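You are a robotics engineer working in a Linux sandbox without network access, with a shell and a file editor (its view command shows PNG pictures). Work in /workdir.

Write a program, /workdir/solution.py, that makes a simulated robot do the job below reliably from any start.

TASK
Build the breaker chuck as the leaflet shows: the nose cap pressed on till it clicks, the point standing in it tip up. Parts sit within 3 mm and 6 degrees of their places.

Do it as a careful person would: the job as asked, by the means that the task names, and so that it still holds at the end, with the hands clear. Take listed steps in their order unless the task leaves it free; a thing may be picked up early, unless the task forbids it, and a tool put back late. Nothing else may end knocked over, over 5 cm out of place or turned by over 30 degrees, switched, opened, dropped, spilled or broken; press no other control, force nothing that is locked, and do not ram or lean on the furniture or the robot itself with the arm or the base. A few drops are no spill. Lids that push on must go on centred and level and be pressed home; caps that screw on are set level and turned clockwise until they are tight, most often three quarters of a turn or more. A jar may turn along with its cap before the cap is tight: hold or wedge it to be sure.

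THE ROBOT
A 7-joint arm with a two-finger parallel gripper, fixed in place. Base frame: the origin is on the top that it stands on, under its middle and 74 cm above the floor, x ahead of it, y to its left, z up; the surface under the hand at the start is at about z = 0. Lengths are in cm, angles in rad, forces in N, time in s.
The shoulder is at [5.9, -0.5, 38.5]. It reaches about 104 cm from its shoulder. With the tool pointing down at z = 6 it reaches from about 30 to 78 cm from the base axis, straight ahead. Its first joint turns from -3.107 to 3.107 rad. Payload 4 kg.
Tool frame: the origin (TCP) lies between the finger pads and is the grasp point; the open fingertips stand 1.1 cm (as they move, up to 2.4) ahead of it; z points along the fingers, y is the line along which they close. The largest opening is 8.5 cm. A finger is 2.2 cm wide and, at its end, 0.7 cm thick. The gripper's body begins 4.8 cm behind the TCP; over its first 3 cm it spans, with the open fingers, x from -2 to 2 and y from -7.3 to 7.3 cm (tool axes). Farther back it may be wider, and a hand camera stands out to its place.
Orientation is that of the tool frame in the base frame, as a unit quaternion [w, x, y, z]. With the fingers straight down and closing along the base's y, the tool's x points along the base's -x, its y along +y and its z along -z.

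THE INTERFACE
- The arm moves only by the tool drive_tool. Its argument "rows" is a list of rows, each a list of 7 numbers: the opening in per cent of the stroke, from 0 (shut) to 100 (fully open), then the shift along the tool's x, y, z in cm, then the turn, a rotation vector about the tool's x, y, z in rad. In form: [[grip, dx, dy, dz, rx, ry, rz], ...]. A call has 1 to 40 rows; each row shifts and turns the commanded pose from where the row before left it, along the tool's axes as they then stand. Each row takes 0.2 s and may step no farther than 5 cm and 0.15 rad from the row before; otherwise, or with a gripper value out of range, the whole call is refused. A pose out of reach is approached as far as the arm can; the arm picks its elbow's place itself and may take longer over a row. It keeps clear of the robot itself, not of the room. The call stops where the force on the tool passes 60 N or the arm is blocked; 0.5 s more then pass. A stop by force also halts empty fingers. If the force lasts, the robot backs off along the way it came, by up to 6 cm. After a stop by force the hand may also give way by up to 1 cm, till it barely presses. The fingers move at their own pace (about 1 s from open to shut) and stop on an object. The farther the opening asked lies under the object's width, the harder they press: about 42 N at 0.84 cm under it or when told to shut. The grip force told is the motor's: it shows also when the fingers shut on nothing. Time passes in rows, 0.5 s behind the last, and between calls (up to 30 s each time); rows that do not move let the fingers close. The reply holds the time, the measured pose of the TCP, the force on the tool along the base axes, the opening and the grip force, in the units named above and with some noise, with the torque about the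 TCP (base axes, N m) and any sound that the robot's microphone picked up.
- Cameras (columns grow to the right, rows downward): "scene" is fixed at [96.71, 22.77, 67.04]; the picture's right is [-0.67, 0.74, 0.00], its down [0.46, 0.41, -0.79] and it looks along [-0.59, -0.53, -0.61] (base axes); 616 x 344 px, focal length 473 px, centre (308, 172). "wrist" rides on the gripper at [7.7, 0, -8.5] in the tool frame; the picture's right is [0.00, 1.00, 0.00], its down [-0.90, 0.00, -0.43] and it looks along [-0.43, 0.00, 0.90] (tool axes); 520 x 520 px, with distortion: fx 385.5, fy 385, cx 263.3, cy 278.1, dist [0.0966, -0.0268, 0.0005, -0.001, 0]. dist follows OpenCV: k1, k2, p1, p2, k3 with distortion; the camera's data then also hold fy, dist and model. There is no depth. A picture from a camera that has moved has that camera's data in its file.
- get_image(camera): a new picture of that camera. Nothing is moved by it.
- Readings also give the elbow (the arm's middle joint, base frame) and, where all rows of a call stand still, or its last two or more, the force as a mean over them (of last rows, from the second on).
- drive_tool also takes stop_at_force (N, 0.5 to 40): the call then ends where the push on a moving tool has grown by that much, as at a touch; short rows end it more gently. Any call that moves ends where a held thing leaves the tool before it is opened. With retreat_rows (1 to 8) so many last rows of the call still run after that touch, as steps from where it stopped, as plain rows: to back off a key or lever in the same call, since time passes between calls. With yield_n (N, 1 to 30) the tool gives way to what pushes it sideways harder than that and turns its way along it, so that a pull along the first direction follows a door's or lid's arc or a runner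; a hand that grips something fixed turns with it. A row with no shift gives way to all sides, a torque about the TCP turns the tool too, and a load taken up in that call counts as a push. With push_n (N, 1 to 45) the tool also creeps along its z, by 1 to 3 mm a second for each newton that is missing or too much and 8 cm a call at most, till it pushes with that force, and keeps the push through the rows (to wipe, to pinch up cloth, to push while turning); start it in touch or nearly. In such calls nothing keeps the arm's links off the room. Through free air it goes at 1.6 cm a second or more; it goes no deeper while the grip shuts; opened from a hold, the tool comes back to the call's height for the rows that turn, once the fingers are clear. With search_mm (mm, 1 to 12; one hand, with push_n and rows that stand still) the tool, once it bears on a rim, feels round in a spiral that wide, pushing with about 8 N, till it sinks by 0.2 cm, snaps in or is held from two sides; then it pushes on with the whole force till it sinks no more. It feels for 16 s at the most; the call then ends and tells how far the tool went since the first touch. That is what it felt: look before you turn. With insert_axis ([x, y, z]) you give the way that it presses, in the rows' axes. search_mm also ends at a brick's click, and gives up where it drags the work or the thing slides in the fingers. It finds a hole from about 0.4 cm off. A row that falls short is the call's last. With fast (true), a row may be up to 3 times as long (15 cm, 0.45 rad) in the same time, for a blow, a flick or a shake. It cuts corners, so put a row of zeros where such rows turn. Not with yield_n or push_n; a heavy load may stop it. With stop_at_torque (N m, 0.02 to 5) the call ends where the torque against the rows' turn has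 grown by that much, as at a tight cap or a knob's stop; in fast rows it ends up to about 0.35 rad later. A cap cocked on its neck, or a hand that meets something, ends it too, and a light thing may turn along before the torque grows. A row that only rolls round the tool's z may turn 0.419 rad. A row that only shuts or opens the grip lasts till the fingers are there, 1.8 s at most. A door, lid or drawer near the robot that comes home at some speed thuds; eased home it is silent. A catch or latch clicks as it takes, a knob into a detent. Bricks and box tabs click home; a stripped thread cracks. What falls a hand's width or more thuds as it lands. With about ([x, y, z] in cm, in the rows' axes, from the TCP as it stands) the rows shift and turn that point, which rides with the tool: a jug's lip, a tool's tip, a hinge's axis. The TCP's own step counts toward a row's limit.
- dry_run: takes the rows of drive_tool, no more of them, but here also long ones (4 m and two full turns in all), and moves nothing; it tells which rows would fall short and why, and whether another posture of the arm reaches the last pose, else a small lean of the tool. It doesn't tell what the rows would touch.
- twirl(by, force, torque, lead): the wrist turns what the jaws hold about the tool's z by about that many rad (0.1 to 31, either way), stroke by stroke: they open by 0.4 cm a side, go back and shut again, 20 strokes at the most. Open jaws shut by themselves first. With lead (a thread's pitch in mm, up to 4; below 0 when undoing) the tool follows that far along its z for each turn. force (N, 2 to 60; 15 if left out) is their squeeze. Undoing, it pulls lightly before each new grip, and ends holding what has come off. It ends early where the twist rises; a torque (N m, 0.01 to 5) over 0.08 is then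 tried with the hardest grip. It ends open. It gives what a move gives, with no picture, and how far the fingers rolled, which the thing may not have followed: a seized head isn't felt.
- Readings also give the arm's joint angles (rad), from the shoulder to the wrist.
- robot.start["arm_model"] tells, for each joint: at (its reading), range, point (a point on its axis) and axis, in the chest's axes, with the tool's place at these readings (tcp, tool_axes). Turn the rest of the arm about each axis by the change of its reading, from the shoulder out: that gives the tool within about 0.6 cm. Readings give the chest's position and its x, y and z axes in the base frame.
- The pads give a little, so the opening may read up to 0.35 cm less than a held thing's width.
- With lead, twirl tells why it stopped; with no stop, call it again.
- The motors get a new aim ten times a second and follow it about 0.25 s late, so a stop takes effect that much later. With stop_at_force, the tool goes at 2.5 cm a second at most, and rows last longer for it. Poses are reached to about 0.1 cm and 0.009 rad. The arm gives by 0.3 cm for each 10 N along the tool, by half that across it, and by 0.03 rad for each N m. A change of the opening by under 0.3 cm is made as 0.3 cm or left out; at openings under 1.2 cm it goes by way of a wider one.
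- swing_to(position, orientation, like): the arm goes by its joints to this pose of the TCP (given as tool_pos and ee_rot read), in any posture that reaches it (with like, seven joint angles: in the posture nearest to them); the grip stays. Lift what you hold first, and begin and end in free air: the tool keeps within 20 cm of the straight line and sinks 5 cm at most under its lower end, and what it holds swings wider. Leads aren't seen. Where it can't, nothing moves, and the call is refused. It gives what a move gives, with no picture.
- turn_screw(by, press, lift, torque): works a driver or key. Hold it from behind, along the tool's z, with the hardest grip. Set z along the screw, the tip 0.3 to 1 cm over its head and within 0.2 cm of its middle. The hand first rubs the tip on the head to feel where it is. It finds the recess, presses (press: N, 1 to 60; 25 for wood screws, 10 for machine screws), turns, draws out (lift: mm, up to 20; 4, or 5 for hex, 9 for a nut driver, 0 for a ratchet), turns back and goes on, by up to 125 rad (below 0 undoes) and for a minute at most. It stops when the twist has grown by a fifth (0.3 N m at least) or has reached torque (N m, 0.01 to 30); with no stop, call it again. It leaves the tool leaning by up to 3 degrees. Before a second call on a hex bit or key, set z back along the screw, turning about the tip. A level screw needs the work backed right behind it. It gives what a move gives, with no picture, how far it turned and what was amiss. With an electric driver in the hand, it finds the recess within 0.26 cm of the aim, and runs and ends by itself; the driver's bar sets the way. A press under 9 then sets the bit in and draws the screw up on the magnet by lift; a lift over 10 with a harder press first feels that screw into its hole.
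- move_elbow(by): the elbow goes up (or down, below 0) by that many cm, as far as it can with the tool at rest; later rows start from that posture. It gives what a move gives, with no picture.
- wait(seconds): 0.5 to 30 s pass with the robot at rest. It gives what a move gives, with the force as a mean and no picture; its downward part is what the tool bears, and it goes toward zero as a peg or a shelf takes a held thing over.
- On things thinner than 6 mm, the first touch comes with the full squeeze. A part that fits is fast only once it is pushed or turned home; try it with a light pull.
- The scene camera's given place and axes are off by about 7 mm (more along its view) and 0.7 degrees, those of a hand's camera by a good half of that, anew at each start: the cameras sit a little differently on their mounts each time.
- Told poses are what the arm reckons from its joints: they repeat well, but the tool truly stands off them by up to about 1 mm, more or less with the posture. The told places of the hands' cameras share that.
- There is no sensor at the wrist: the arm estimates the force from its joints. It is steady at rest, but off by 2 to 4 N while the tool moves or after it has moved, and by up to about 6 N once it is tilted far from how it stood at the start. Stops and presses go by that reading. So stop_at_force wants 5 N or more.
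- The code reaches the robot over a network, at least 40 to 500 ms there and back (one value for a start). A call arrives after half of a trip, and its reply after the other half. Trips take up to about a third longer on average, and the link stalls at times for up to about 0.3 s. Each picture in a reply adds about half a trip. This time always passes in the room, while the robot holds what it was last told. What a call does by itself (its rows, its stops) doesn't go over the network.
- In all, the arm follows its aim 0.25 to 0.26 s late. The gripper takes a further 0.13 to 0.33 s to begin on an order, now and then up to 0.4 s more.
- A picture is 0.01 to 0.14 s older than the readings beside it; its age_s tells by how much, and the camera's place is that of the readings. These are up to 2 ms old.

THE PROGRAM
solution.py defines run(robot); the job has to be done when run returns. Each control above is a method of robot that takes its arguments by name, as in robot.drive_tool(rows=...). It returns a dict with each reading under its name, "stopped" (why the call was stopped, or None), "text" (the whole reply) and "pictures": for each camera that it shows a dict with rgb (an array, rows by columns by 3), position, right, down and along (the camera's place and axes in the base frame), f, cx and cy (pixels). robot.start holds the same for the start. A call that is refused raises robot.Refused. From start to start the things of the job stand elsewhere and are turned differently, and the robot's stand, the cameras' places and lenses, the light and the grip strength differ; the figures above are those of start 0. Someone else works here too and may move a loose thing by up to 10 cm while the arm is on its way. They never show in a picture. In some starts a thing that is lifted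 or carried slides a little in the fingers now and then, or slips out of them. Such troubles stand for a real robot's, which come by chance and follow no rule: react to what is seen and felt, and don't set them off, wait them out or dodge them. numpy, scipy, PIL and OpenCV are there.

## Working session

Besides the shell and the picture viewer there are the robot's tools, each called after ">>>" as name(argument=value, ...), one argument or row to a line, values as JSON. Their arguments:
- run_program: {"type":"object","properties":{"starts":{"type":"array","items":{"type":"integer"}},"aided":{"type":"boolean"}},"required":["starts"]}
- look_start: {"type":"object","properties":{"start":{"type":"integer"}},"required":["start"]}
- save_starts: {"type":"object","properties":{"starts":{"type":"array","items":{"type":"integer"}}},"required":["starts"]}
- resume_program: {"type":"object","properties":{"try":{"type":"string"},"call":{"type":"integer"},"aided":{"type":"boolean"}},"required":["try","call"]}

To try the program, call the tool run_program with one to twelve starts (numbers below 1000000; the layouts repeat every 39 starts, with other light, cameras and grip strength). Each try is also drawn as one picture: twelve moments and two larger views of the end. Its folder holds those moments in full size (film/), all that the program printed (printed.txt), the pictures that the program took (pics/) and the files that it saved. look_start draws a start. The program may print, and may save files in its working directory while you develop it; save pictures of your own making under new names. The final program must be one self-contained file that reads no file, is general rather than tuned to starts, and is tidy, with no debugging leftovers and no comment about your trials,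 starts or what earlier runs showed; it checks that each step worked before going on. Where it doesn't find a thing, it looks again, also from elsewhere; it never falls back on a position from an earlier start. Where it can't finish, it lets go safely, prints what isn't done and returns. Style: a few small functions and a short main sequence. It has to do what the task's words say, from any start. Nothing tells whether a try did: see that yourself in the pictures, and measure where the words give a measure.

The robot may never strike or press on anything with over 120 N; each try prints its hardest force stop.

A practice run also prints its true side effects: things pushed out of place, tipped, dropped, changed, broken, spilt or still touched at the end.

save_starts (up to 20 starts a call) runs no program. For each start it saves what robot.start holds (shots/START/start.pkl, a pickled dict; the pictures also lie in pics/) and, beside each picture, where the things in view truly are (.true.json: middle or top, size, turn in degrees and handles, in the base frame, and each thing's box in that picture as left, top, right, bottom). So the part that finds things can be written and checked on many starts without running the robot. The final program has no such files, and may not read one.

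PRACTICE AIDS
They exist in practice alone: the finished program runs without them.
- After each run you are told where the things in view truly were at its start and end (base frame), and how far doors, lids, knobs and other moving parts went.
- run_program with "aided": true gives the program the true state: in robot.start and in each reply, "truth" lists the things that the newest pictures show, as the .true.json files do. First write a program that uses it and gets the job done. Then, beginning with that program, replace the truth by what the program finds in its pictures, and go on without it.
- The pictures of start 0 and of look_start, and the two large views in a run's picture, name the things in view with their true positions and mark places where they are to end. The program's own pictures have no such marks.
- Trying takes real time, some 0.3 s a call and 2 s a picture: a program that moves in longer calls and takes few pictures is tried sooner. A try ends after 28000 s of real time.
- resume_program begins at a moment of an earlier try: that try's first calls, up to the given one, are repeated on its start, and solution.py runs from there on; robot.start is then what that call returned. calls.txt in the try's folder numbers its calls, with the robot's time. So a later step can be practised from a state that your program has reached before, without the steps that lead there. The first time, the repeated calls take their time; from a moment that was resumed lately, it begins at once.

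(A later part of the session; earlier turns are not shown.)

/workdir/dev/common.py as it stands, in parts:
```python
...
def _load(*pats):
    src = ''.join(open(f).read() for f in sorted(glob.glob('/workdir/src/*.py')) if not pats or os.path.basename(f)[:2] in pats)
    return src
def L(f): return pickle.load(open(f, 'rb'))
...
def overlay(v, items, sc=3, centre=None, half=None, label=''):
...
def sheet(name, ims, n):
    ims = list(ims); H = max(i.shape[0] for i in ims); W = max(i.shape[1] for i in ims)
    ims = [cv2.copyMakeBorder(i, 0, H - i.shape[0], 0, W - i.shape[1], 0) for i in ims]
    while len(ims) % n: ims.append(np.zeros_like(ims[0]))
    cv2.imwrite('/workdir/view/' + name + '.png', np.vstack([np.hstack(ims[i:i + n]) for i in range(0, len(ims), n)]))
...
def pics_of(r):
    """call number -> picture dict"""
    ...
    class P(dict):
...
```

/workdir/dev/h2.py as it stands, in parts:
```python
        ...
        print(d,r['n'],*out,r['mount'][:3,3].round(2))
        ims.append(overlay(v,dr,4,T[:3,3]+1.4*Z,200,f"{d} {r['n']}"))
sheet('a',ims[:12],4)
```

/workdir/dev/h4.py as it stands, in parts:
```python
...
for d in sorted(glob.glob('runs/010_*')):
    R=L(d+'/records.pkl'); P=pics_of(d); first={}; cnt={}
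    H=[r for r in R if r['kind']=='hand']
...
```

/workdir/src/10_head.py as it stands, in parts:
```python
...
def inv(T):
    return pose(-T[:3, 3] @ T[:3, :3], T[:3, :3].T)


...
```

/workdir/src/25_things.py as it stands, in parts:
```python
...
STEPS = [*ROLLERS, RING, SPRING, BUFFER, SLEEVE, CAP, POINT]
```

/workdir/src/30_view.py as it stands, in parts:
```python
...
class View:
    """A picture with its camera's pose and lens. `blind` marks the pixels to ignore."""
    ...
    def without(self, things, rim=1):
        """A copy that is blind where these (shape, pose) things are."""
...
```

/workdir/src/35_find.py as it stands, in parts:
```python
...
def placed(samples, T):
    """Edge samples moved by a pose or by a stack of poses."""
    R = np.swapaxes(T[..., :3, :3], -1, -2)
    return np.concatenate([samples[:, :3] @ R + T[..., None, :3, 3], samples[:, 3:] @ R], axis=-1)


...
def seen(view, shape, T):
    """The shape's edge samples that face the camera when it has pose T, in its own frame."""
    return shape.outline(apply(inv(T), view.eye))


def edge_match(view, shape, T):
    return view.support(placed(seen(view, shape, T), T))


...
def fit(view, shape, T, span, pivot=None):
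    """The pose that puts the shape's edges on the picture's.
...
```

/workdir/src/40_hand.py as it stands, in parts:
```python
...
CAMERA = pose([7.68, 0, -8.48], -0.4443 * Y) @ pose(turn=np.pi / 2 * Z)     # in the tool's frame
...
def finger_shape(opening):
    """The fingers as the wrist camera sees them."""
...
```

```bash
cd /workdir && for s in 3 4 8 16 20; do echo == $s; grep -v spot runs/012_start$s/log.txt | tail -9 | cut -c1-230; done; echo; grep -h -B3 -A3 -E "SETBACK" runs/012_start{5,7,16}/log.txt | grep -v spot | cut -c1-230 | head -24; grep SLID runs/012*/log.txt | cut -c1-230
```

```text
== 3
[15] plan first locking roller [39.46 36.09  2.  ] cost 3.41 tilt -15.0 yaw 24.31
[16] travel [40.55 36.58 13.9 ] cost 0.0 lifts 0.0 0.0 2 q [ 0.76  0.92  0.    1.34 -0.09  1.13 -0.28]
[19] rack [35.   35.53  0.  ] 0.9 part 0.62 0.35
[23] gripped 1.2 16.7 off [ 0.    0.02 -0.04]
[24] in hand [0.   0.04 0.  ] -0.06 [ 0.5   0.05 -0.39] -5.19 [0.45 0.56] w 1.2 16.7 TRUE [39.5, 36.2, 3.4] tilt 0 in tool [-0.34  0.05  2.7 ] 
[27] in hand [ 0.    0.02 -0.  ] -0.09 [-0.07  0.02  0.04] -1.03 [0.56 0.56] w 1.2 16.6 TRUE [39.5, 36.3, 11.4] tilt 0 in tool [-0.39  0.01  2.65] 
[27] travel [58.6  35.28 17.6 ] cost 0.24 lifts 0.0 0.15 2 q [ 0.54  1.23  0.    0.51 -0.1   1.65 -0.38]
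[28] STOP the held thing left the tool; the commanded pose is now the measured one
[28] SETBACK the arm was stopped on its way TRUE [51.6, 41.9, 0.6] tilt 90 in tool [ 2.44 -3.24 20.91]
== 4
[41] travel [36.91  6.61 13.9 ] cost 0.0 lifts 0.0 0.0 1 q [ 0.05  0.63  0.    2.1  -0.28  0.64 -0.44]
[43] rack [35.75  7.47 -0.  ] 0.87 part 0.57 0.34
[47] gripped 1.2 41.3 off [ 0.04 -0.01  0.  ]
[48] in hand [-0.08  0.06 -0.  ] -0.06 [ 0.33  0.06 -0.31] -3.38 [0.57 0.6 ] w 1.2 41.3 TRUE [36.0, 7.3, 3.4] tilt 0 in tool [-0.43  0.02  2.7 ] 
[51] in hand [-0.04  0.07 -0.02] -0.05 [-0.01  0.06 -0.06] -1.04 [0.65 0.64] w 1.2 41.1 TRUE [36.0, 7.3, 11.4] tilt 0 in tool [-0.44 -0.04  2.7 ] 
[51] travel [45.49 -4.6  17.62] cost 0.02 lifts 0.0 0.0 2 q [-0.    0.48  0.    2.21  0.58  0.28  1.96]
[52] HEARD thud
[52] STOP the held thing left the tool; the commanded pose is now the measured one
[52] SETBACK the arm was stopped on its way TRUE [39.7, 0.7, 0.6] tilt 90 in tool [ 2.62  0.68 13.39]
== 8
[24] travel [45.89 -0.05 44.07] cost 0.0 lifts 0.0 0.0 1 q [-0.01 -0.08  0.    1.92 -0.    0.87  0.01]
[26] travel [75.89 -0.05 44.07] cost 0.0 lifts 0.0 0.0 1 q [-0.    0.65  0.    0.92 -0.    1.14  0.  ]
[28] travel [61.29 24.46 44.07] cost 0.0 lifts 0.0 0.0 1 q [ 0.38  0.4   0.    1.33 -0.07  0.98  0.17]
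[30] travel [31.75 23.85 44.07] cost 0.0 lifts 0.0 0.0 1 q [ 0.72 -0.2   0.    2.02 -0.04  0.89  0.08]
[32] travel [23.59 -0.05 43.91] cost 0.0 lifts 0.0 0.0 1 q [-0.02 -0.55  0.    2.14 -0.    1.29  0.02]
[34] travel [ 31.75 -23.96  44.07] cost 0.18 lifts 0.0 0.0 1 q [-0.73 -0.2   0.    2.02  0.03  0.89 -0.07]
[34] refused it found no way there; nothing moved
[34] travel [ 61.29 -24.56  44.07] cost 0.0 lifts 0.0 0.0 1 q [-0.39  0.4   0.    1.33  0.07  0.98 -0.16]
[37] SETBACK not found: first locking roller TRUE [39.4, 11.9, 3.4] tilt 0 in tool [-50.92 -20.51  21.21]
== 16
[103] plan coil spring [58.36 20.89  0.  ] cost 1.74 tilt 36.0 yaw 30.0
[104] travel [57.74 20.53 11.02] cost 0.0 lifts 0.0 0.0 1 q [ 0.3   0.83  0.    2.1   0.32 -0.42 -0.11]
[106] close coil spring 0.72 [58.09 21.05 -0.  ]
[110] gripped 3.61 29.3 off [ 0.    0.01 -0.06]
[111] in hand [-0.02 -0.04 -0.09] 0.02 [-0.02 -0.03 -0.18] 0.07 [0.93 0.93] w 3.61 29.3 TRUE [58.2, 21.1, 1.2] tilt 0 in tool [-0.43  0.01  2.03] 
[114] in hand [-0.02 -0.04 -0.08] 0.01 [-0.02 -0.03 -0.18] 0.77 [0.9 0.9] w 3.61 29.3 TRUE [58.2, 21.0, 9.2] tilt 0 in tool [-0.45  0.07  1.99] 
[114] travel [49.26 28.84 18.2 ] cost 0.22 lifts 0.0 0.15 3 q [ 0.31  0.66  0.    2.06 -1.56  0.48  2.36]
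[115] refused it found no way there; nothing moved
[115] SETBACK the arm can't swing there TRUE [52.1, 16.0, 11.3] tilt 19 in tool [-0.45  0.03  2.05]
== 20
[190] close nose cap 0.8 [48.64 36.51 -0.  ]
[194] STOP stopped in row 2: the held thing left the tool; the commanded pose is now the measured one
[194] gripped 4.33 1.0 off [-0.04 -0.   -0.04]
[195] in hand [-0.09  0.04 -0.02] -0.11 [ 0.06 -0.01 -0.42] -0.82 [0.46 0.58] w 4.33 1.0 TRUE [48.8, 36.5, 0.9] tilt 0 in tool [0.08 0.07 1.96] 
[198] in hand [-0.09 -0.   -0.1 ] -0.12 [ 0.02 -0.01 -0.42] 0.65 [0.55 0.67] w 3.65 1.4 TRUE [48.7, 36.6, 8.8] tilt 0 in tool [-0.02 -0.02  2.06] 
[198] travel [59.15 24.52 17.96] cost 0.23 lifts 0.0 0.15 2 q [ 0.43  0.75  0.    1.55  0.01  0.63 -0.03]
[199] HEARD thud
[199] STOP the held thing left the tool; the commanded pose is now the measured one
[199] SETBACK the arm was stopped on its way TRUE [52.1, 34.3, 0.9] tilt 0 in tool [-4.28 -2.15 14.98]

[97] gripped 2.6 0.1 off [-0.05  0.02  0.05]
[98] in hand [-0.01 -0.   -0.  ] -0.0 [-0.15  0.   -0.47] 1.79 [-0.02 -0.01] w 2.6 0.1 TRUE [45.7, 24.3, 1.2] tilt 0 in tool [-6.61 -2.68 -2.65] 
[101] in hand [0. 0. 0.] 0.0 [ 0.08 -0.   -0.18] 1.53 [-0.03 -0.02] w 2.6 0.0 TRUE [45.7, 24.3, 1.2] tilt 0 in tool [-11.36  -2.66   3.87] 
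[101] SETBACK the coil spring isn't in the hand TRUE [45.7, 24.3, 1.2] tilt 0 in tool [-11.36  -2.66   3.87]
[103] travel [56.95 28.14 44.07] cost 0.0 lifts 0.0 0.0 2 q [ 0.5   0.35  0.    1.42 -0.01  0.94  0.03]
--
[158] gripped 4.37 0.0 off [0.   0.01 0.02]
[159] in hand [-0.03  0.   -0.  ] -0.01 [-0.07 -0.   -0.24] -0.43 [0.03 0.03] w 4.37 0.0 TRUE [29.1, 22.8, 2.0] tilt 0 in tool [-4.84 -5.67  1.09] 
[162] in hand [-0.05 -0.01 -0.01] 0.03 [-0.14 -0.   -0.08] -7.72 [-0.04  0.01] w 4.37 0.1 TRUE [29.1, 22.8, 2.0] tilt 0 in tool [-6.42 -5.58  8.91] 
[162] SETBACK the grip sleeve isn't in the hand TRUE [29.1, 22.8, 2.0] tilt 0 in tool [-6.42 -5.58  8.91]
[163] plan grip sleeve [29.51 22.25  0.  ] cost 1.25 tilt 12.0 yaw 165.0
[164] travel [29.7  22.2  12.03] cost 0.0 lifts 0.0 0.0 1 q [ 0.6   0.65  0.    2.14 -0.33  0.51  2.58]
--
[72] gripped 5.12 6.0 off [ 0.55 -0.63 -1.04]
[73] in hand [-0.01 -0.01 -0.01] 0.02 [-0.07 -0.01 -0.31] 0.13 [0.02 0.06] w 5.12 6.0 TRUE [51.4, 43.0, 1.4] tilt 7 in tool [-2.88 -4.5   2.47] 
[76] in hand [-0.02 -0.01  0.  ] -0.04 [ 0.    0.03 -0.28] -6.49 [ 0.01 -0.01] w 4.93 0.1 TRUE [51.3, 43.0, 1.1] tilt 0 in tool [-4.05 -5.24  9.48] 
[76] SETBACK the locking ring isn't in the hand TRUE [51.3, 43.0, 1.1] tilt 0 in tool [-4.05 -5.24  9.48]
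[78] travel [46.94 28.07 44.07] cost 0.0 lifts 0.0 0.0 1 q [ 0.63  0.15  0.    1.68  0.06  0.88 -0.13]
--
[114] in hand [-0.02 -0.04 -0.08] 0.01 [-0.02 -0.03 -0.18] 0.77 [0.9 0.9] w 3.61 29.3 TRUE [58.2, 21.0, 9.2] tilt 0 in tool [-0.45  0.07  1.99] 
[114] travel [49.26 28.84 18.2 ] cost 0.22 lifts 0.0 0.15 3 q [ 0.31  0.66  0.    2.06 -1.56  0.48  2.36]
[115] refused it found no way there; nothing moved
[115] SETBACK the arm can't swing there TRUE [52.1, 16.0, 11.3] tilt 19 in tool [-0.45  0.03  2.05]
runs/012_start0/log.txt:[214] in hand [-0.03  0.03 -0.01] -0.57 [-0.08  0.01 -0.64] -3.99 [0.57 0.8 ] w 1.77 34.3 TRUE [74.2, -19.9, 8.4] tilt 0 in tool [-0.47  0.01  3.88] SLID
runs/012_start1/log.txt:[74] in hand [-0.03 -0.03 -0.02] -0.16 [ 0.13 -0.   -0.81] -4.99 [0.4  0.63] w 5.96 19.4 TRUE [36.6, 13.0, 1.1] tilt 0 in tool [-0.12 -0.06  2.11] SLID
runs/012_start1/log.txt:[77] in hand [-0.03 -0.02 -0.03] -0.39 [ 0.07 -0.01 -0.52] -0.31 [0.56 0.83] w 5.96 18.9 TRUE [36.6, 13.0, 9.0] tilt 0 in tool [-0.17 -0.07  2.2 ] SLID
runs/012_start1/log.txt:[104] in hand [-0.   -0.   -0.02] 0.17 [ 0.2  0.  -0.5] -1.54 [0.46 0.68] w 3.6 18.6 TRUE [44.5, 29.6, 16.3] tilt 0 in tool [-0.03  0.05  1.88] SLID
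runs/012_start1/log.txt:[144] in hand [-0.08  0.   -0.02] -0.33 [ 0.01 -0.02 -0.4 ] 0.2 [0.48 0.71] w 5.33 19.0 TRUE [58.0, 32.4, 2.0] tilt 0 in tool [-0.06  0.    2.09] SLID
runs/012_start1/log.txt:[150] in hand [-0.01 -0.01 -0.  ] 0.15 [ 0.05 -0.02 -0.35] 1.27 [0.42 0.65] w 5.33 19.1 TRUE [44.6, 29.5, 17.0] tilt 0 in tool [-0.03 -0.01  2.12] SLID
runs/012_start1/log.txt:[200] in hand [ 0.07  0.01 -0.  ] -0.64 [-0.02  0.02 -0.99] -5.78 [0.55 0.81] w 1.8 21.4 TRUE [20.8, 29.8, 8.4] tilt 0 in tool [-0.58 -0.01  3.83] SLID
runs/012_start20/log.txt:[78] in hand [ 0.03 -0.01 -0.03] -0.42 [ 0.1  -0.01 -0.31] -0.12 [0.53 0.77] w 5.97 21.6 TRUE [72.4, 18.9, 9.1] tilt 0 in tool [-0.3   0.05  2.07] SLID
runs/012_start20/log.txt:[88] in hand [ 0.01 -0.01 -0.  ] -0.32 [-0.24  0.   -0.09] -14.86 [0.4  0.81] w 5.93 20.3 TRUE [59.5, 24.6, 13.1] tilt 13 in tool [-0.49  0.12  2.14] SLID
runs/012_start5/log.txt:[216] in hand [ 0.01  0.   -0.01] -0.46 [-0.15  0.   -0.75] -5.38 [0.56 0.8 ] w 1.76 20.7 TRUE [35.8, 29.9, 8.4] tilt 0 in tool [-0.43  0.03  3.87] SLID
runs/012_start6/log.txt:[214] in hand [-0.01  0.   -0.01] -0.44 [-0.16  0.02 -0.85] -5.41 [0.63 0.85] w 1.76 38.8 TRUE [74.2, -19.9, 8.4] tilt 0 in tool [-0.49  0.02  3.89] SLID
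runs/012_start7/log.txt:[88] in hand [ 0.01 -0.01 -0.01] -0.29 [ 0.08  0.02 -0.3 ] -0.35 [0.5  0.71] w 5.95 32.0 TRUE [47.0, 16.9, 1.1] tilt 0 in tool [-0.24 -0.07  2.07] SLID
runs/012_start7/log.txt:[98] in hand [ 0.  0. -0.] -0.13 [ 0.06 -0.01 -0.32] 0.33 [0.5  0.74] w 5.95 31.6 TRUE [42.5, 29.0, 12.6] tilt 1 in tool [-0.25  0.05  2.2 ] SLID
runs/012_start7/log.txt:[225] in hand [ 0.04 -0.   -0.01] -0.56 [-0.02  0.01 -0.68] -4.07 [0.62 0.83] w 1.77 32.3 TRUE [59.5, 45.5, 8.4] tilt 0 in tool [-0.52  0.01  3.9 ] SLID
```

```bash
cd /workdir && grep -E "^\[(6[5-9]|7[0-6])\]" runs/012_start16/log.txt | cut -c1-200; sed -n 66,76p runs/012_start16/calls.txt; echo; grep -E "^\[(7[5-9]|8[0-9]|9[0-5])\]" runs/012_start20/log.txt | cut -c1-200; echo; grep -E "rack|mount|calib" runs/012_start{8,1}/log.txt | cut -c1-200; grep -h -E "rack ends|mount" runs/012_*/log.txt
```

```text
[65] travel [55.8  39.53 11.2 ] cost 0.0 lifts 0.0 0.0 2 q [ 0.69  0.95  0.    1.37  0.06  0.61 -0.21]
[68] close locking ring 0.69 [55.81 39.58 -0.  ]
[72] gripped 5.12 6.0 off [ 0.55 -0.63 -1.04]
[73] in hand [-0.01 -0.01 -0.01] 0.02 [-0.07 -0.01 -0.31] 0.13 [0.02 0.06] w 5.12 6.0 TRUE [51.4, 43.0, 1.4] tilt 7 in tool [-2.88 -4.5   2.47] 
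[76] in hand [-0.02 -0.01  0.  ] -0.04 [ 0.    0.03 -0.28] -6.49 [ 0.01 -0.01] w 4.93 0.1 TRUE [51.3, 43.0, 1.1] tilt 0 in tool [-4.05 -5.24  9.48] 
[76] SETBACK the locking ring isn't in the hand TRUE [51.3, 43.0, 1.1] tilt 0 in tool [-4.05 -5.24  9.48]
66 117.6 s swing_to
67 121.5 s swing_to
68 121.6 s get_image
69 122.5 s drive_tool
70 125.5 s drive_tool
71 127.4 s drive_tool
72 129.2 s drive_tool
73 129.3 s get_image
74 131.7 s drive_tool
75 132.9 s drive_tool
76 132.9 s get_image

[75] in hand [ 0.05 -0.01 -0.18] 0.37 [ 0.09 -0.01 -0.28] -0.19 [0.71 0.76] w 5.97 21.2 TRUE [72.5, 18.9, 1.1] tilt 0 in tool [-0.27  0.07  2.1 ] 
[78] in hand [ 0.03 -0.01 -0.03] -0.42 [ 0.1  -0.01 -0.31] -0.12 [0.53 0.77] w 5.97 21.6 TRUE [72.4, 18.9, 9.1] tilt 0 in tool [-0.3   0.05  2.07] SLID
[78] travel [59.41 24.62 18.6 ] cost 0.69 lifts 0.0 0.15 2 q [ 0.43  0.75  0.    1.54  0.01  0.65 -0.03]
[81] in hand [ 0.07 -0.   -0.08] 0.02 [ 0.07 -0.   -0.07] 0.06 [0.73 0.73] w 5.93 20.6 TRUE [59.5, 24.6, 16.4] tilt 1 in tool [-0.37  0.05  2.13] 
[83] in hand [0.   0.01 0.  ] 0.04 [0.   0.01 0.  ] 0.08 [0.75 0.75] w 5.93 20.2 TRUE [59.6, 24.7, 13.0] tilt 1 in tool [-0.34  0.02  2.18] 
[83] spindle [-0.02  0.01  0.02] 0.76
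[83] line up [-0.04 -0.01 -0.  ] aim off [0.02 0.02 0.03] [ 0.09 -0.1   0.29]
[85] STOP stopped in row 18: the force on the tool changed by as much as was asked; the commanded pose now lies on the r
[85] push [-0.   -0.    4.99] [-2.4  0.2 -0.1] 5.93 False
[86] STOP stopped in row 5: the force on the tool changed by as much as was asked; the commanded pose now lies on the ro
[86] push [ 0.01 -0.04  4.9 ] [-3.1  0.2 -0.4] 5.93 False
[88] in hand [ 0.01 -0.01 -0.  ] -0.32 [-0.24  0.   -0.09] -14.86 [0.4  0.81] w 5.93 20.3 TRUE [59.5, 24.6, 13.1] tilt 13 in tool [-0.49  0.12  2.14] SLID
[88] spindle [-0.06  0.01  0.02] 0.78
[88] line up [ 0.36  0.13 -0.14] aim off [0.02 0.06 0.12] [ 0.09 -0.05  0.28]
[90] in hand [-0.01 -0.    0.02] 0.12 [ 0.01 -0.    0.06] 1.3 [0.82 0.85] w 5.93 20.6 TRUE [59.5, 24.7, 13.1] tilt 3 in tool [-0.48  0.    2.1 ] 
[90] spindle [-0.05 -0.02  0.  ] 0.52
[90] line up [-0.03 -0.04 -0.07] aim off [-0.03  0.03  0.05] [-0.2  -0.03 -0.12]
[92] STOP stopped in row 17: the force on the tool changed by as much as was asked; the commanded pose now lies on the r
[92] push [0.03 0.01 5.13] [-0.2  0.4 -0.8] 5.93 False
[93] push [-0.01  0.   -0.08] [ 1.3 -0.1  1.5] 5.93 True
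[94] at release TRUE [59.5, 24.6, 4.9] tilt 2 in tool [-0.49  0.05  2.16]

runs/012_start8/log.txt:[0] spot rack 0.82 [35.2  13.88  0.  ]
runs/012_start8/log.txt:[4] spot rack 0.93 [35.94 14.58  0.  ]
runs/012_start8/log.txt:[5] rack ends [0.03 0.12]
runs/012_start8/log.txt:[7] calib [48.87  0.4  -0.08] -35.94 0.81
runs/012_start8/log.txt:[9] calib [49.27 -0.18  0.07] -35.83 0.66
runs/012_start8/log.txt:[12] calib [48.84  0.35 -0.09] -35.87 0.63
runs/012_start8/log.txt:[15] calib [48.38 -0.15 -0.03] -35.89 0.75
runs/012_start8/log.txt:[15] mount [ 0.39  0.08 -0.01] [ 0.05  0.12 -0.24] spindle [48.83 -0.05] -35.64 rms px 0.36
runs/012_start8/log.txt:[19] rack [35.88 14.33 -0.  ] 0.73 part 0.08 0.03
runs/012_start1/log.txt:[0] spot rack 0.79 [26.83 30.63 -0.  ]
runs/012_start1/log.txt:[4] spot rack 0.83 [25.37 30.55  0.  ]
runs/012_start1/log.txt:[4] rack ends [0.48 0.16]
runs/012_start1/log.txt:[6] calib [44.38 29.65 -0.66] 8.98 0.77
runs/012_start1/log.txt:[8] calib [44.66 29.46 -0.13] 9.17 0.63
runs/012_start1/log.txt:[11] calib [44.29 29.58 -0.38] 9.23 0.66
runs/012_start1/log.txt:[14] calib [44.55 29.29 -0.71] 9.01 0.75
runs/012_start1/log.txt:[14] mount [ 0.09  0.25 -0.37] [0.18 0.07 0.04] spindle [44.47 29.54] 9.1 rms px 0.63
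runs/012_start1/log.txt:[18] rack [24.93 30.47  0.  ] 0.85 part 0.59 0.36
runs/012_start1/log.txt:[42] rack [24.83 30.49 -0.  ] 0.84 part 0.47 0.33
runs/012_start1/log.txt:[195] rack [25.11 30.55 -0.  ] 0.93 part 0.68 0.36
[4] rack ends [0.16 0.52]
[14] mount [ 0.29 -0.19 -0.1 ] [0.36 0.16 0.02] spindle [ 50.42 -19.57] 9.01 rms px 0.31
[4] rack ends [0.48 0.16]
[14] mount [ 0.09  0.25 -0.37] [0.18 0.07 0.04] spindle [44.47 29.54] 9.1 rms px 0.63
[4] rack ends [0.47 0.1 ]
[15] mount [0.12 0.03 0.71] [ 0.06 -0.12 -0.03] spindle [49.49 29.54] 9.36 rms px 0.31
[4] rack ends [0.52 0.16]
[15] mount [ 0.13 -0.22 -0.3 ] [ 0.01 -0.11 -0.04] spindle [59.46 24.66] 8.59 rms px 0.44
[4] rack ends [0.46 0.11]
[15] mount [-0.25  0.02  0.43] [0.08 0.04 0.09] spindle [54.46 34.6 ] 9.13 rms px 0.4
[5] rack ends [0.45 0.12]
[15] mount [-0.04 -0.08  0.2 ] [0.36 0.28 0.14] spindle [48.88 -7.  ] -36.23 rms px 0.31
[4] rack ends [0.47 0.13]
[15] mount [-0.03  0.36  0.62] [-0.03  0.2  -0.01] spindle [59.5  29.61] 8.91 rms px 0.47
[5] rack ends [0.05 0.4 ]
[15] mount [-0.03  0.41  0.34] [0.06 0.16 0.18] spindle [ 50.44 -19.55] 9.05 rms px 0.48
[17] rack ends [0.15 0.56]
[28] mount [-0.   -0.01  0.27] [ 0.09  0.14 -0.02] spindle [42.45 28.92] 54.24 rms px 0.44
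[5] rack ends [0.03 0.12]
[15] mount [ 0.39  0.08 -0.01] [ 0.05  0.12 -0.24] spindle [48.83 -0.05] -35.64 rms px 0.36
```

```bash
cd /workdir && grep -h -E "push|at release|check|press" runs/012_start{0,1,5,6,7,20}/log.txt | sed -e 's/in tool.*//' | cut -c1-150
```

```text
[38] push [ 0.05 -0.02 -0.05] [0.3 1.  1.6] 1.2 True
[39] at release TRUE [52.5, -19.3, 3.8] tilt 0 
[43] check first locking roller [-0.03 -0.08  0.04] 0.13 0.41 0.41 TRUE [52.5, -19.3, 3.8] tilt 0 
[64] push [0.07 0.01 0.01] [-0.6  1.   4.4] 1.2 True
[65] at release TRUE [48.5, -19.9, 3.8] tilt 0 
[69] check second locking roller [0.19 0.04 0.04] 0.07 0.47 0.33 TRUE [48.5, -19.9, 3.8] tilt 0 
[88] push [ 0.06 -0.03 -0.14] [-2.9 -1.5  1.2] 5.96 True
[89] at release TRUE [50.5, -19.6, 4.8] tilt 0 
[93] check locking ring [ 0.06  0.02 -0.13] 0.09 0.64 0.52 TRUE [50.5, -19.6, 4.7] tilt 0 
[117] push [-0.02  0.   -0.06] [-1.   2.4  4.4] 3.61 True
[118] at release TRUE [50.4, -19.6, 6.9] tilt 1 
[122] check coil spring [-0.05  0.01  0.1 ] 0.1 0.6 0.42 TRUE [50.4, -19.6, 6.9] tilt 0 
[143] push [-0.02  0.01  0.17] [-1.4  1.7  0.9] 1.08 False
[144] push [-0.02 -0.01 -0.02] [0.  2.2 0.4] 1.08 True
[145] at release TRUE [50.5, -19.6, 11.1] tilt 1 
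[149] check buffer ring [-0.03 -0.01  0.1 ] 0.07 0.56 0.47 TRUE [50.5, -19.6, 8.7] tilt 0 
[167] push [-0.07  0.02 -0.12] [-1.1  1.6  3.5] 5.36 True
[168] at release TRUE [50.5, -19.6, 7.7] tilt 0 
[172] check grip sleeve [-0.01 -0.03  0.06] 0.47 0.62 0.51 TRUE [50.5, -19.6, 7.7] tilt 0 
[195] push [-0.    0.   -0.11] [1.3 1.1 1. ] 3.8 True
[196] at release TRUE [50.5, -19.7, 10.8] tilt 0 
[200] check nose cap [-0.04 -0.06  0.09] 0.08 0.8 0.69 TRUE [50.5, -19.7, 10.8] tilt 0 
[204] press 9.79 [-4.7  2.  20. ] 2.05 ['snap'] TRUE [50.5, -19.6, 10.7] tilt 0 
[206] check nose cap [-0.03 -0.02  0.07] 0.03 0.78 0.73 TRUE [50.5, -19.6, 10.7] tilt 0 
[223] push [ 0.    0.01 -0.03] [0.6 1.5 1.7] 1.77 True
[224] at release TRUE [50.5, -19.6, 14.0] tilt 0 
[228] check point [ 0.03  0.   -0.02] 0.17 0.5 0.29 TRUE [50.5, -19.6, 14.0] tilt 0 
[34] push [ 0.01 -0.   -0.04] [ 2.  -0.5  2.1] 1.2 True
[35] at release TRUE [46.5, 29.9, 3.8] tilt 0 
[39] check first locking roller [-0.02  0.04  0.16] 0.1 0.39 0.47 TRUE [46.5, 29.9, 3.8] tilt 0 
[58] push [ 0.02  0.02 -0.05] [-0.2  1.2 -0.9] 1.2 True
[59] at release TRUE [42.5, 29.3, 3.8] tilt 1 
[63] check second locking roller [0.18 0.08 0.04] 0.11 0.36 0.42 TRUE [42.5, 29.3, 3.8] tilt 0 
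[85] push [-0.02  0.05  2.05] [-3.   2.9 -2.7] 5.96 False
[86] push [-0.03  0.04  0.08] [-1.6  2.6  0.3] 5.96 True
[87] at release TRUE [44.6, 29.6, 5.3] tilt 1 
[91] check locking ring [-0.08  0.   -0.11] 0.1 0.57 0.53 TRUE [44.5, 29.6, 4.7] tilt 0 
[108] push [-0.   -0.12 -0.17] [0.2 2.  0. ] 3.6 True
[109] at release TRUE [44.6, 29.7, 7.2] tilt 0 
[113] check coil spring [ 0.05  0.03 -0.06] 0.11 0.71 0.46 TRUE [44.6, 29.7, 6.9] tilt 0 
[131] push [-0.    0.02 -0.06] [ 1.2  1.5 -1.3] 1.08 True
[132] at release TRUE [44.5, 29.6, 11.1] tilt 2 
[136] check buffer ring [-0.13 -0.04 -0.02] 0.16 0.61 0.47 TRUE [44.5, 29.6, 8.7] tilt 0 
[154] push [-0.06  0.02 -0.12] [ 0.9  1.4 -0.8] 5.33 True
[155] at release TRUE [44.4, 29.5, 7.9] tilt 1 
[159] check grip sleeve [-0.02 -0.03  0.06] 0.12 0.58 0.52 TRUE [44.4, 29.6, 7.7] tilt 0 
[179] push [-0.01  0.   -0.08] [ 3.7  2.1 -0.9] 3.84 True
[180] at release TRUE [44.5, 29.6, 11.0] tilt 1 
[184] check nose cap [-0.15  0.02 -0.01] 0.05 0.67 0.69 TRUE [44.5, 29.6, 10.8] tilt 0 
[188] press 9.77 [-0.3  2.6  2.3] 1.96 ['snap'] TRUE [44.5, 29.6, 10.7] tilt 0 
[190] check nose cap [-0.16 -0.04 -0.17] 0.1 0.74 0.77 TRUE [44.5, 29.6, 10.7] tilt 0 
[210] push [0.08 0.08 0.04] [1.3 0.4 2.7] 1.8 True
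[211] at release TRUE [44.5, 29.6, 14.0] tilt 0 
[215] check point [-0.04  0.02  0.  ] 0.16 0.56 0.38 TRUE [44.5, 29.6, 14.0] tilt 0 
[35] push [-0.03  0.   -0.1 ] [-0.3  0.5  0.1] 1.2 True
[36] at release TRUE [61.5, 29.9, 3.8] tilt 0 
[40] check first locking roller [-0.01  0.06  0.14] 0.13 0.33 0.3 TRUE [61.5, 29.9, 3.8] tilt 0 
[60] push [ 0.02 -0.   -0.03] [-1.5 -1.4  1.2] 1.2 True
[61] at release TRUE [57.5, 29.2, 3.8] tilt 0 
[65] check second locking roller [ 0.01 -0.    0.15] 0.13 0.42 0.44 TRUE [57.5, 29.2, 3.8] tilt 0 
[84] push [ 0.07  0.01 -0.18] [-1.3 -1.2 -0.2] 5.96 True
[85] at release TRUE [59.6, 29.6, 4.7] tilt 0 
[89] check locking ring [ 0.02  0.05 -0.03] 0.01 0.58 0.48 TRUE [59.6, 29.7, 4.7] tilt 0 
[126] push [-0.07 -0.07 -0.06] [-0.4 -1.1  2.3] 3.6 True
[127] at release TRUE [59.5, 29.5, 6.9] tilt 0 
[131] check coil spring [-0.04 -0.04 -0.07] 0.07 0.85 0.55 TRUE [59.5, 29.5, 6.9] tilt 0 
[150] push [-0.05 -0.01 -0.07] [-1.2  0.7 -1.8] 1.16 True
[151] at release TRUE [59.5, 29.6, 11.0] tilt 2 
[155] check buffer ring [-0.14  0.01  0.04] 0.1 0.62 0.45 TRUE [59.5, 29.6, 8.7] tilt 0 
[173] push [ 0.03  0.01 -0.04] [-0.8 -0.7  2.8] 5.32 True
[174] at release TRUE [59.5, 29.7, 7.7] tilt 0 
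[178] check grip sleeve [0.01 0.09 0.06] 0.21 0.68 0.42 TRUE [59.5, 29.7, 7.7] tilt 0 
[196] push [-0.02 -0.05 -0.07] [-0.6 -0.6 -1.1] 3.84 True
[197] at release TRUE [59.5, 29.6, 10.9] tilt 0 
[201] check nose cap [-0.08 -0.03  0.04] 0.05 0.69 0.69 TRUE [59.5, 29.6, 10.8] tilt 0 
[205] press 9.77 [-4.6 -3.3 15.7] 1.96 ['snap'] TRUE [59.5, 29.6, 10.7] tilt 0 
[207] check nose cap [-0.05 -0.02  0.09] 0.07 0.7 0.73 TRUE [59.5, 29.6, 10.7] tilt 0 
[225] push [ 0.02  0.   -0.03] [ 0.4  1.4 -1.2] 1.76 True
[226] at release TRUE [59.6, 29.7, 14.0] tilt 0 
[230] check point [-0.04  0.03 -0.  ] 0.17 0.64 0.32 TRUE [59.5, 29.6, 14.0] tilt 0 
[36] push [-0.   -0.   -0.03] [ 0.1 -1.3  1.2] 1.2 True
[37] at release TRUE [52.5, -19.3, 3.8] tilt 1 
[41] check first locking roller [-0.01 -0.01  0.15] 0.07 0.48 0.44 TRUE [52.5, -19.3, 3.8] tilt 0 
[62] push [ 0.09 -0.01 -0.03] [-0.1 -1.   0.8] 1.2 True
[63] at release TRUE [48.5, -19.9, 3.8] tilt 0 
[67] check second locking roller [0.17 0.04 0.  ] 0.05 0.46 0.46 TRUE [48.5, -19.9, 3.8] tilt 0 
[87] push [ 0.01 -0.08 -0.13] [-1.1 -3.8  1.7] 5.92 True
[88] at release TRUE [50.5, -19.6, 4.8] tilt 0 
[92] check locking ring [-0.07  0.03 -0.1 ] 0.18 0.63 0.49 TRUE [50.4, -19.6, 4.7] tilt 0 
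[114] push [ 0.07  0.02 -0.05] [-1.5 -0.3  3.8] 3.56 True
[115] at release TRUE [50.5, -19.5, 6.9] tilt 0 
[119] check coil spring [-0.05  0.05 -0.02] 0.04 0.65 0.49 TRUE [50.5, -19.5, 6.9] tilt 0 
[139] push [-0.02  0.03 -0.07] [-0.2 -1.   1.2] 1.08 True
[140] at release TRUE [50.5, -19.6, 11.1] tilt 2 
[144] check buffer ring [-0.05 -0.06  0.17] 0.09 0.6 0.49 TRUE [50.5, -19.6, 8.7] tilt 0 
[169] push [-0.02 -0.05 -0.1 ] [-0.5 -0.9  1.3] 5.36 True
[170] at release TRUE [50.4, -19.6, 7.7] tilt 0 
[174] check grip sleeve [-0.02  0.    0.08] 0.22 0.66 0.58 TRUE [50.4, -19.6, 7.7] tilt 0 
[194] push [ 0.02 -0.13 -0.12] [ 1.3 -2.5  2. ] 3.84 True
[195] at release TRUE [50.4, -19.6, 10.8] tilt 0 
[199] check nose cap [-0.01 -0.04 -0.04] 0.04 0.62 0.64 TRUE [50.5, -19.6, 10.8] tilt 0 
[203] press 9.78 [-6.1  1.5 20.8] 2.0 ['snap'] TRUE [50.5, -19.6, 10.7] tilt 0 
[205] check nose cap [ 0.03 -0.09  0.06] 0.16 0.74 0.73 TRUE [50.5, -19.6, 10.7] tilt 0 
[223] push [-0.01 -0.04  0.22] [-0.1 -1.1  3.8] 1.76 True
[224] at release TRUE [50.4, -19.6, 14.0] tilt 1 
[228] check point [ 0.03  0.02 -0.02] 0.18 0.56 0.42 TRUE [50.5, -19.6, 14.0] tilt 0 
[49] push [ 0.02  0.01 -0.04] [ 0.7 -1.2  0.6] 1.21 True
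[50] at release TRUE [43.7, 30.6, 3.8] tilt 0 
[54] check first locking roller [-0.03  0.    0.15] 0.07 0.43 0.47 TRUE [43.7, 30.6, 3.8] tilt 0 
[75] push [ 0.04 -0.01  0.05] [-2.4 -1.6  1.4] 1.21 True
[76] at release TRUE [41.4, 27.3, 3.8] tilt 0 
[80] check second locking roller [0.05 0.02 0.19] 0.11 0.46 0.32 TRUE [41.4, 27.3, 3.8] tilt 0 
[100] push [ 0.03  0.07 -0.04] [ 0.1 -4.4  0.9] 5.95 True
[101] at release TRUE [42.5, 29.0, 4.9] tilt 0 
[105] check locking ring [-0.01  0.01 -0.13] 0.01 0.66 0.56 TRUE [42.5, 29.0, 4.7] tilt 0 
[122] push [ 0.02  0.02 -0.06] [-3.  -1.   3.2] 3.6 True
[123] at release TRUE [42.4, 28.9, 6.9] tilt 0 
[127] check coil spring [-0.01 -0.13 -0.06] 0.25 0.67 0.49 TRUE [42.5, 28.9, 6.9] tilt 0 
[145] push [ 0.05  0.02 -0.1 ] [-2.1 -1.2  0.6] 1.08 True
[146] at release TRUE [42.5, 28.9, 11.0] tilt 1 
[150] check buffer ring [-0.07 -0.11  0.03] 0.11 0.55 0.49 TRUE [42.5, 28.9, 8.7] tilt 0 
[183] push [-0.01  0.03 -0.09] [-1.4 -2.8  2.8] 5.33 True
[184] at release TRUE [42.5, 28.9, 7.7] tilt 1 
[188] check grip sleeve [-0.01 -0.07 -0.04] 0.31 0.68 0.43 TRUE [42.5, 28.9, 7.7] tilt 0 
[206] push [ 0.02  0.02 -0.03] [-1.8 -1.8  0.6] 3.81 True
[207] at release TRUE [42.5, 28.9, 10.9] tilt 0 
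[211] check nose cap [-0.06 -0.08  0.06] 0.1 0.68 0.64 TRUE [42.5, 28.9, 10.8] tilt 0 
[215] press 9.78 [-2.4 -1.6  1.6] 2.05 ['snap'] TRUE [42.5, 28.9, 10.7] tilt 0 
[217] check nose cap [-0.   -0.04  0.05] 0.03 0.73 0.67 TRUE [42.5, 28.9, 10.7] tilt 0 
[234] push [ 0.   -0.03  0.02] [-3.  -2.5  1.9] 1.77 True
[235] at release TRUE [42.5, 28.9, 14.0] tilt 0 
[239] check point [ 0.01 -0.05 -0.01] 0.15 0.59 0.38 TRUE [42.5, 28.9, 14.0] tilt 0 
[35] push [0.09 0.03 0.02] [-1.5  0.7  3.8] 1.22 True
[36] at release TRUE [61.5, 24.9, 3.8] tilt 0 
[40] check first locking roller [-0.18 -0.02  0.01] 0.09 0.48 0.47 TRUE [61.5, 24.9, 3.8] tilt 0 
[60] push [ 0.01 -0.01 -0.04] [-1.9  0.5  3. ] 1.22 True
[61] at release TRUE [57.5, 24.3, 3.8] tilt 0 
[65] check second locking roller [0.   0.02 0.15] 0.04 0.46 0.39 TRUE [57.5, 24.3, 3.8] tilt 0 
[85] push [-0.   -0.    4.99] [-2.4  0.2 -0.1] 5.93 False
[86] push [ 0.01 -0.04  4.9 ] [-3.1  0.2 -0.4] 5.93 False
[92] push [0.03 0.01 5.13] [-0.2  0.4 -0.8] 5.93 False
[93] push [-0.01  0.   -0.08] [ 1.3 -0.1  1.5] 5.93 True
[94] at release TRUE [59.5, 24.6, 4.9] tilt 2 
[98] check locking ring [ 0.01 -0.01 -0.08] 0.02 0.71 0.56 TRUE [59.5, 24.6, 4.7] tilt 0 
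[116] push [ 0.04  0.06 -0.12] [-2.  -0.1  2.9] 3.61 True
[117] at release TRUE [59.5, 24.7, 6.9] tilt 0 
[121] check coil spring [-0.05  0.03  0.07] 0.09 0.67 0.5 TRUE [59.5, 24.7, 6.9] tilt 0 
[158] push [-0.04  0.    0.15] [-1.   2.1  2.1] 1.06 False
[159] push [-0.02  0.01  0.16] [-2.3  1.5  5.3] 1.06 True
[160] at release TRUE [59.6, 24.6, 11.3] tilt 2 
[164] check buffer ring [-0.15 -0.09 -0.01] 0.15 0.62 0.39 TRUE [59.5, 24.5, 8.7] tilt 0 
[182] push [ 0.08  0.02 -0.13] [ 0.2 -0.5  3.1] 5.36 False
[183] at release TRUE [59.5, 24.6, 7.7] tilt 0 
[187] check grip sleeve [-0.06  0.04  0.08] 0.04 0.64 0.51 TRUE [59.4, 24.6, 7.7] tilt 0 
```

```bash
cd /workdir && cat > dev/h5.py <<'EOF'
from common import *
import common
exec(common._load())
np.set_printoptions(precision=2,suppress=True,linewidth=200)
ims=[]
for d in sys.argv[1:]:
    R=L(d+'/records.pkl'); P=pics_of(d); first={}
    for r in R:
        if r['kind']!='hand' or r['part'] in first or r['part'] not in ('locking ring','grip sleeve','coil spring'): continue
        first[r['part']]=1
        part=[p for p in STEPS if p.name==r['part']][0]
        v=View(P[r['n']]); v.camera=r['tool']@r['mount']; v=v.without([(finger_shape(r['width']), r['tool'])])
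        T=r['tool']@r['hold']
        F=fit(v,part,T,[.5,.2,.8,0,0,0]); D=(F[:3,3]-T[:3,3])
        print(d,r['part'],'in cam',D@v.camera[:3,:3],round(edge_match(v,part,F),2),'mount',(inv(CAMERA)@r['mount'])[:3,3], 'f',v.focal,v.centre,v.dist[:2])
        ims.append(overlay(v,[placed(seen(v,part,T),T)],2,T[:3,3]+1*Z,260,f"{d} {r['n']}"))
sheet('a',ims[:6],3)
EOF
python dev/h5.py runs/012_start{1,20,7,16,0,5,6}
```

```text
runs/012_start1 locking ring in cam [-0.02 -0.05  0.5 ] 0.6 mount [ 0.09  0.25 -0.37] f [385.5 385. ] [263.3 278.1] [ 0.1  -0.03]
runs/012_start1 coil spring in cam [-0.02 -0.02  0.41] 0.69 mount [ 0.09  0.25 -0.37] f [385.5 385. ] [263.3 278.1] [ 0.1  -0.03]
runs/012_start1 grip sleeve in cam [-0.02 -0.08  0.4 ] 0.71 mount [ 0.09  0.25 -0.37] f [385.5 385. ] [263.3 278.1] [ 0.1  -0.03]
runs/012_start20 locking ring in cam [-0.01  0.03  0.29] 0.76 mount [ 0.13 -0.22 -0.3 ] f [385.5 385. ] [263.3 278.1] [ 0.1  -0.03]
runs/012_start20 coil spring in cam [-0.02 -0.07  0.21] 0.75 mount [ 0.13 -0.22 -0.3 ] f [385.5 385. ] [263.3 278.1] [ 0.1  -0.03]
runs/012_start20 grip sleeve in cam [-0.01 -0.01  0.22] 0.76 mount [ 0.13 -0.22 -0.3 ] f [385.5 385. ] [263.3 278.1] [ 0.1  -0.03]
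runs/012_start7 locking ring in cam [0.03 0.02 0.31] 0.71 mount [-0.   -0.01  0.27] f [385.5 385. ] [263.3 278.1] [ 0.1  -0.03]
runs/012_start7 coil spring in cam [0.04 0.07 0.23] 0.66 mount [-0.   -0.01  0.27] f [385.5 385. ] [263.3 278.1] [ 0.1  -0.03]
runs/012_start7 grip sleeve in cam [-0.02 -0.13  0.19] 0.04 mount [-0.   -0.01  0.27] f [385.5 385. ] [263.3 278.1] [ 0.1  -0.03]
runs/012_start16 locking ring in cam [ 0.07 -0.27  0.25] 0.06 mount [0.12 0.03 0.71] f [385.5 385. ] [263.3 278.1] [ 0.1  -0.03]
runs/012_start16 coil spring in cam [-0.03  0.01  0.18] 0.93 mount [0.12 0.03 0.71] f [385.5 385. ] [263.3 278.1] [ 0.1  -0.03]
runs/012_start0 locking ring in cam [ 0.02 -0.06  0.17] 0.65 mount [ 0.29 -0.19 -0.1 ] f [385.5 385. ] [263.3 278.1] [ 0.1  -0.03]
runs/012_start0 coil spring in cam [ 0.01 -0.04  0.13] 0.74 mount [ 0.29 -0.19 -0.1 ] f [385.5 385. ] [263.3 278.1] [ 0.1  -0.03]
runs/012_start0 grip sleeve in cam [ 0.01 -0.01  0.15] 0.72 mount [ 0.29 -0.19 -0.1 ] f [385.5 385. ] [263.3 278.1] [ 0.1  -0.03]
runs/012_start5 locking ring in cam [-0.    0.    0.19] 0.71 mount [-0.03  0.36  0.62] f [385.5 385. ] [263.3 278.1] [ 0.1  -0.03]
runs/012_start5 coil spring in cam [-0.08 -0.26 -0.11] 0.0 mount [-0.03  0.36  0.62] f [385.5 385. ] [263.3 278.1] [ 0.1  -0.03]
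runs/012_start5 grip sleeve in cam [ 0.   -0.02  0.02] 0.69 mount [-0.03  0.36  0.62] f [385.5 385. ] [263.3 278.1] [ 0.1  -0.03]
runs/012_start6 locking ring in cam [ 0.04 -0.03  0.21] 0.72 mount [-0.03  0.41  0.34] f [385.5 385. ] [263.3 278.1] [ 0.1  -0.03]
runs/012_start6 coil spring in cam [ 0.03 -0.04  0.16] 0.71 mount [-0.03  0.41  0.34] f [385.5 385. ] [263.3 278.1] [ 0.1  -0.03]
runs/012_start6 grip sleeve in cam [0.04 0.01 0.17] 0.73 mount [-0.03  0.41  0.34] f [385.5 385. ] [263.3 278.1] [ 0.1  -0.03]
```

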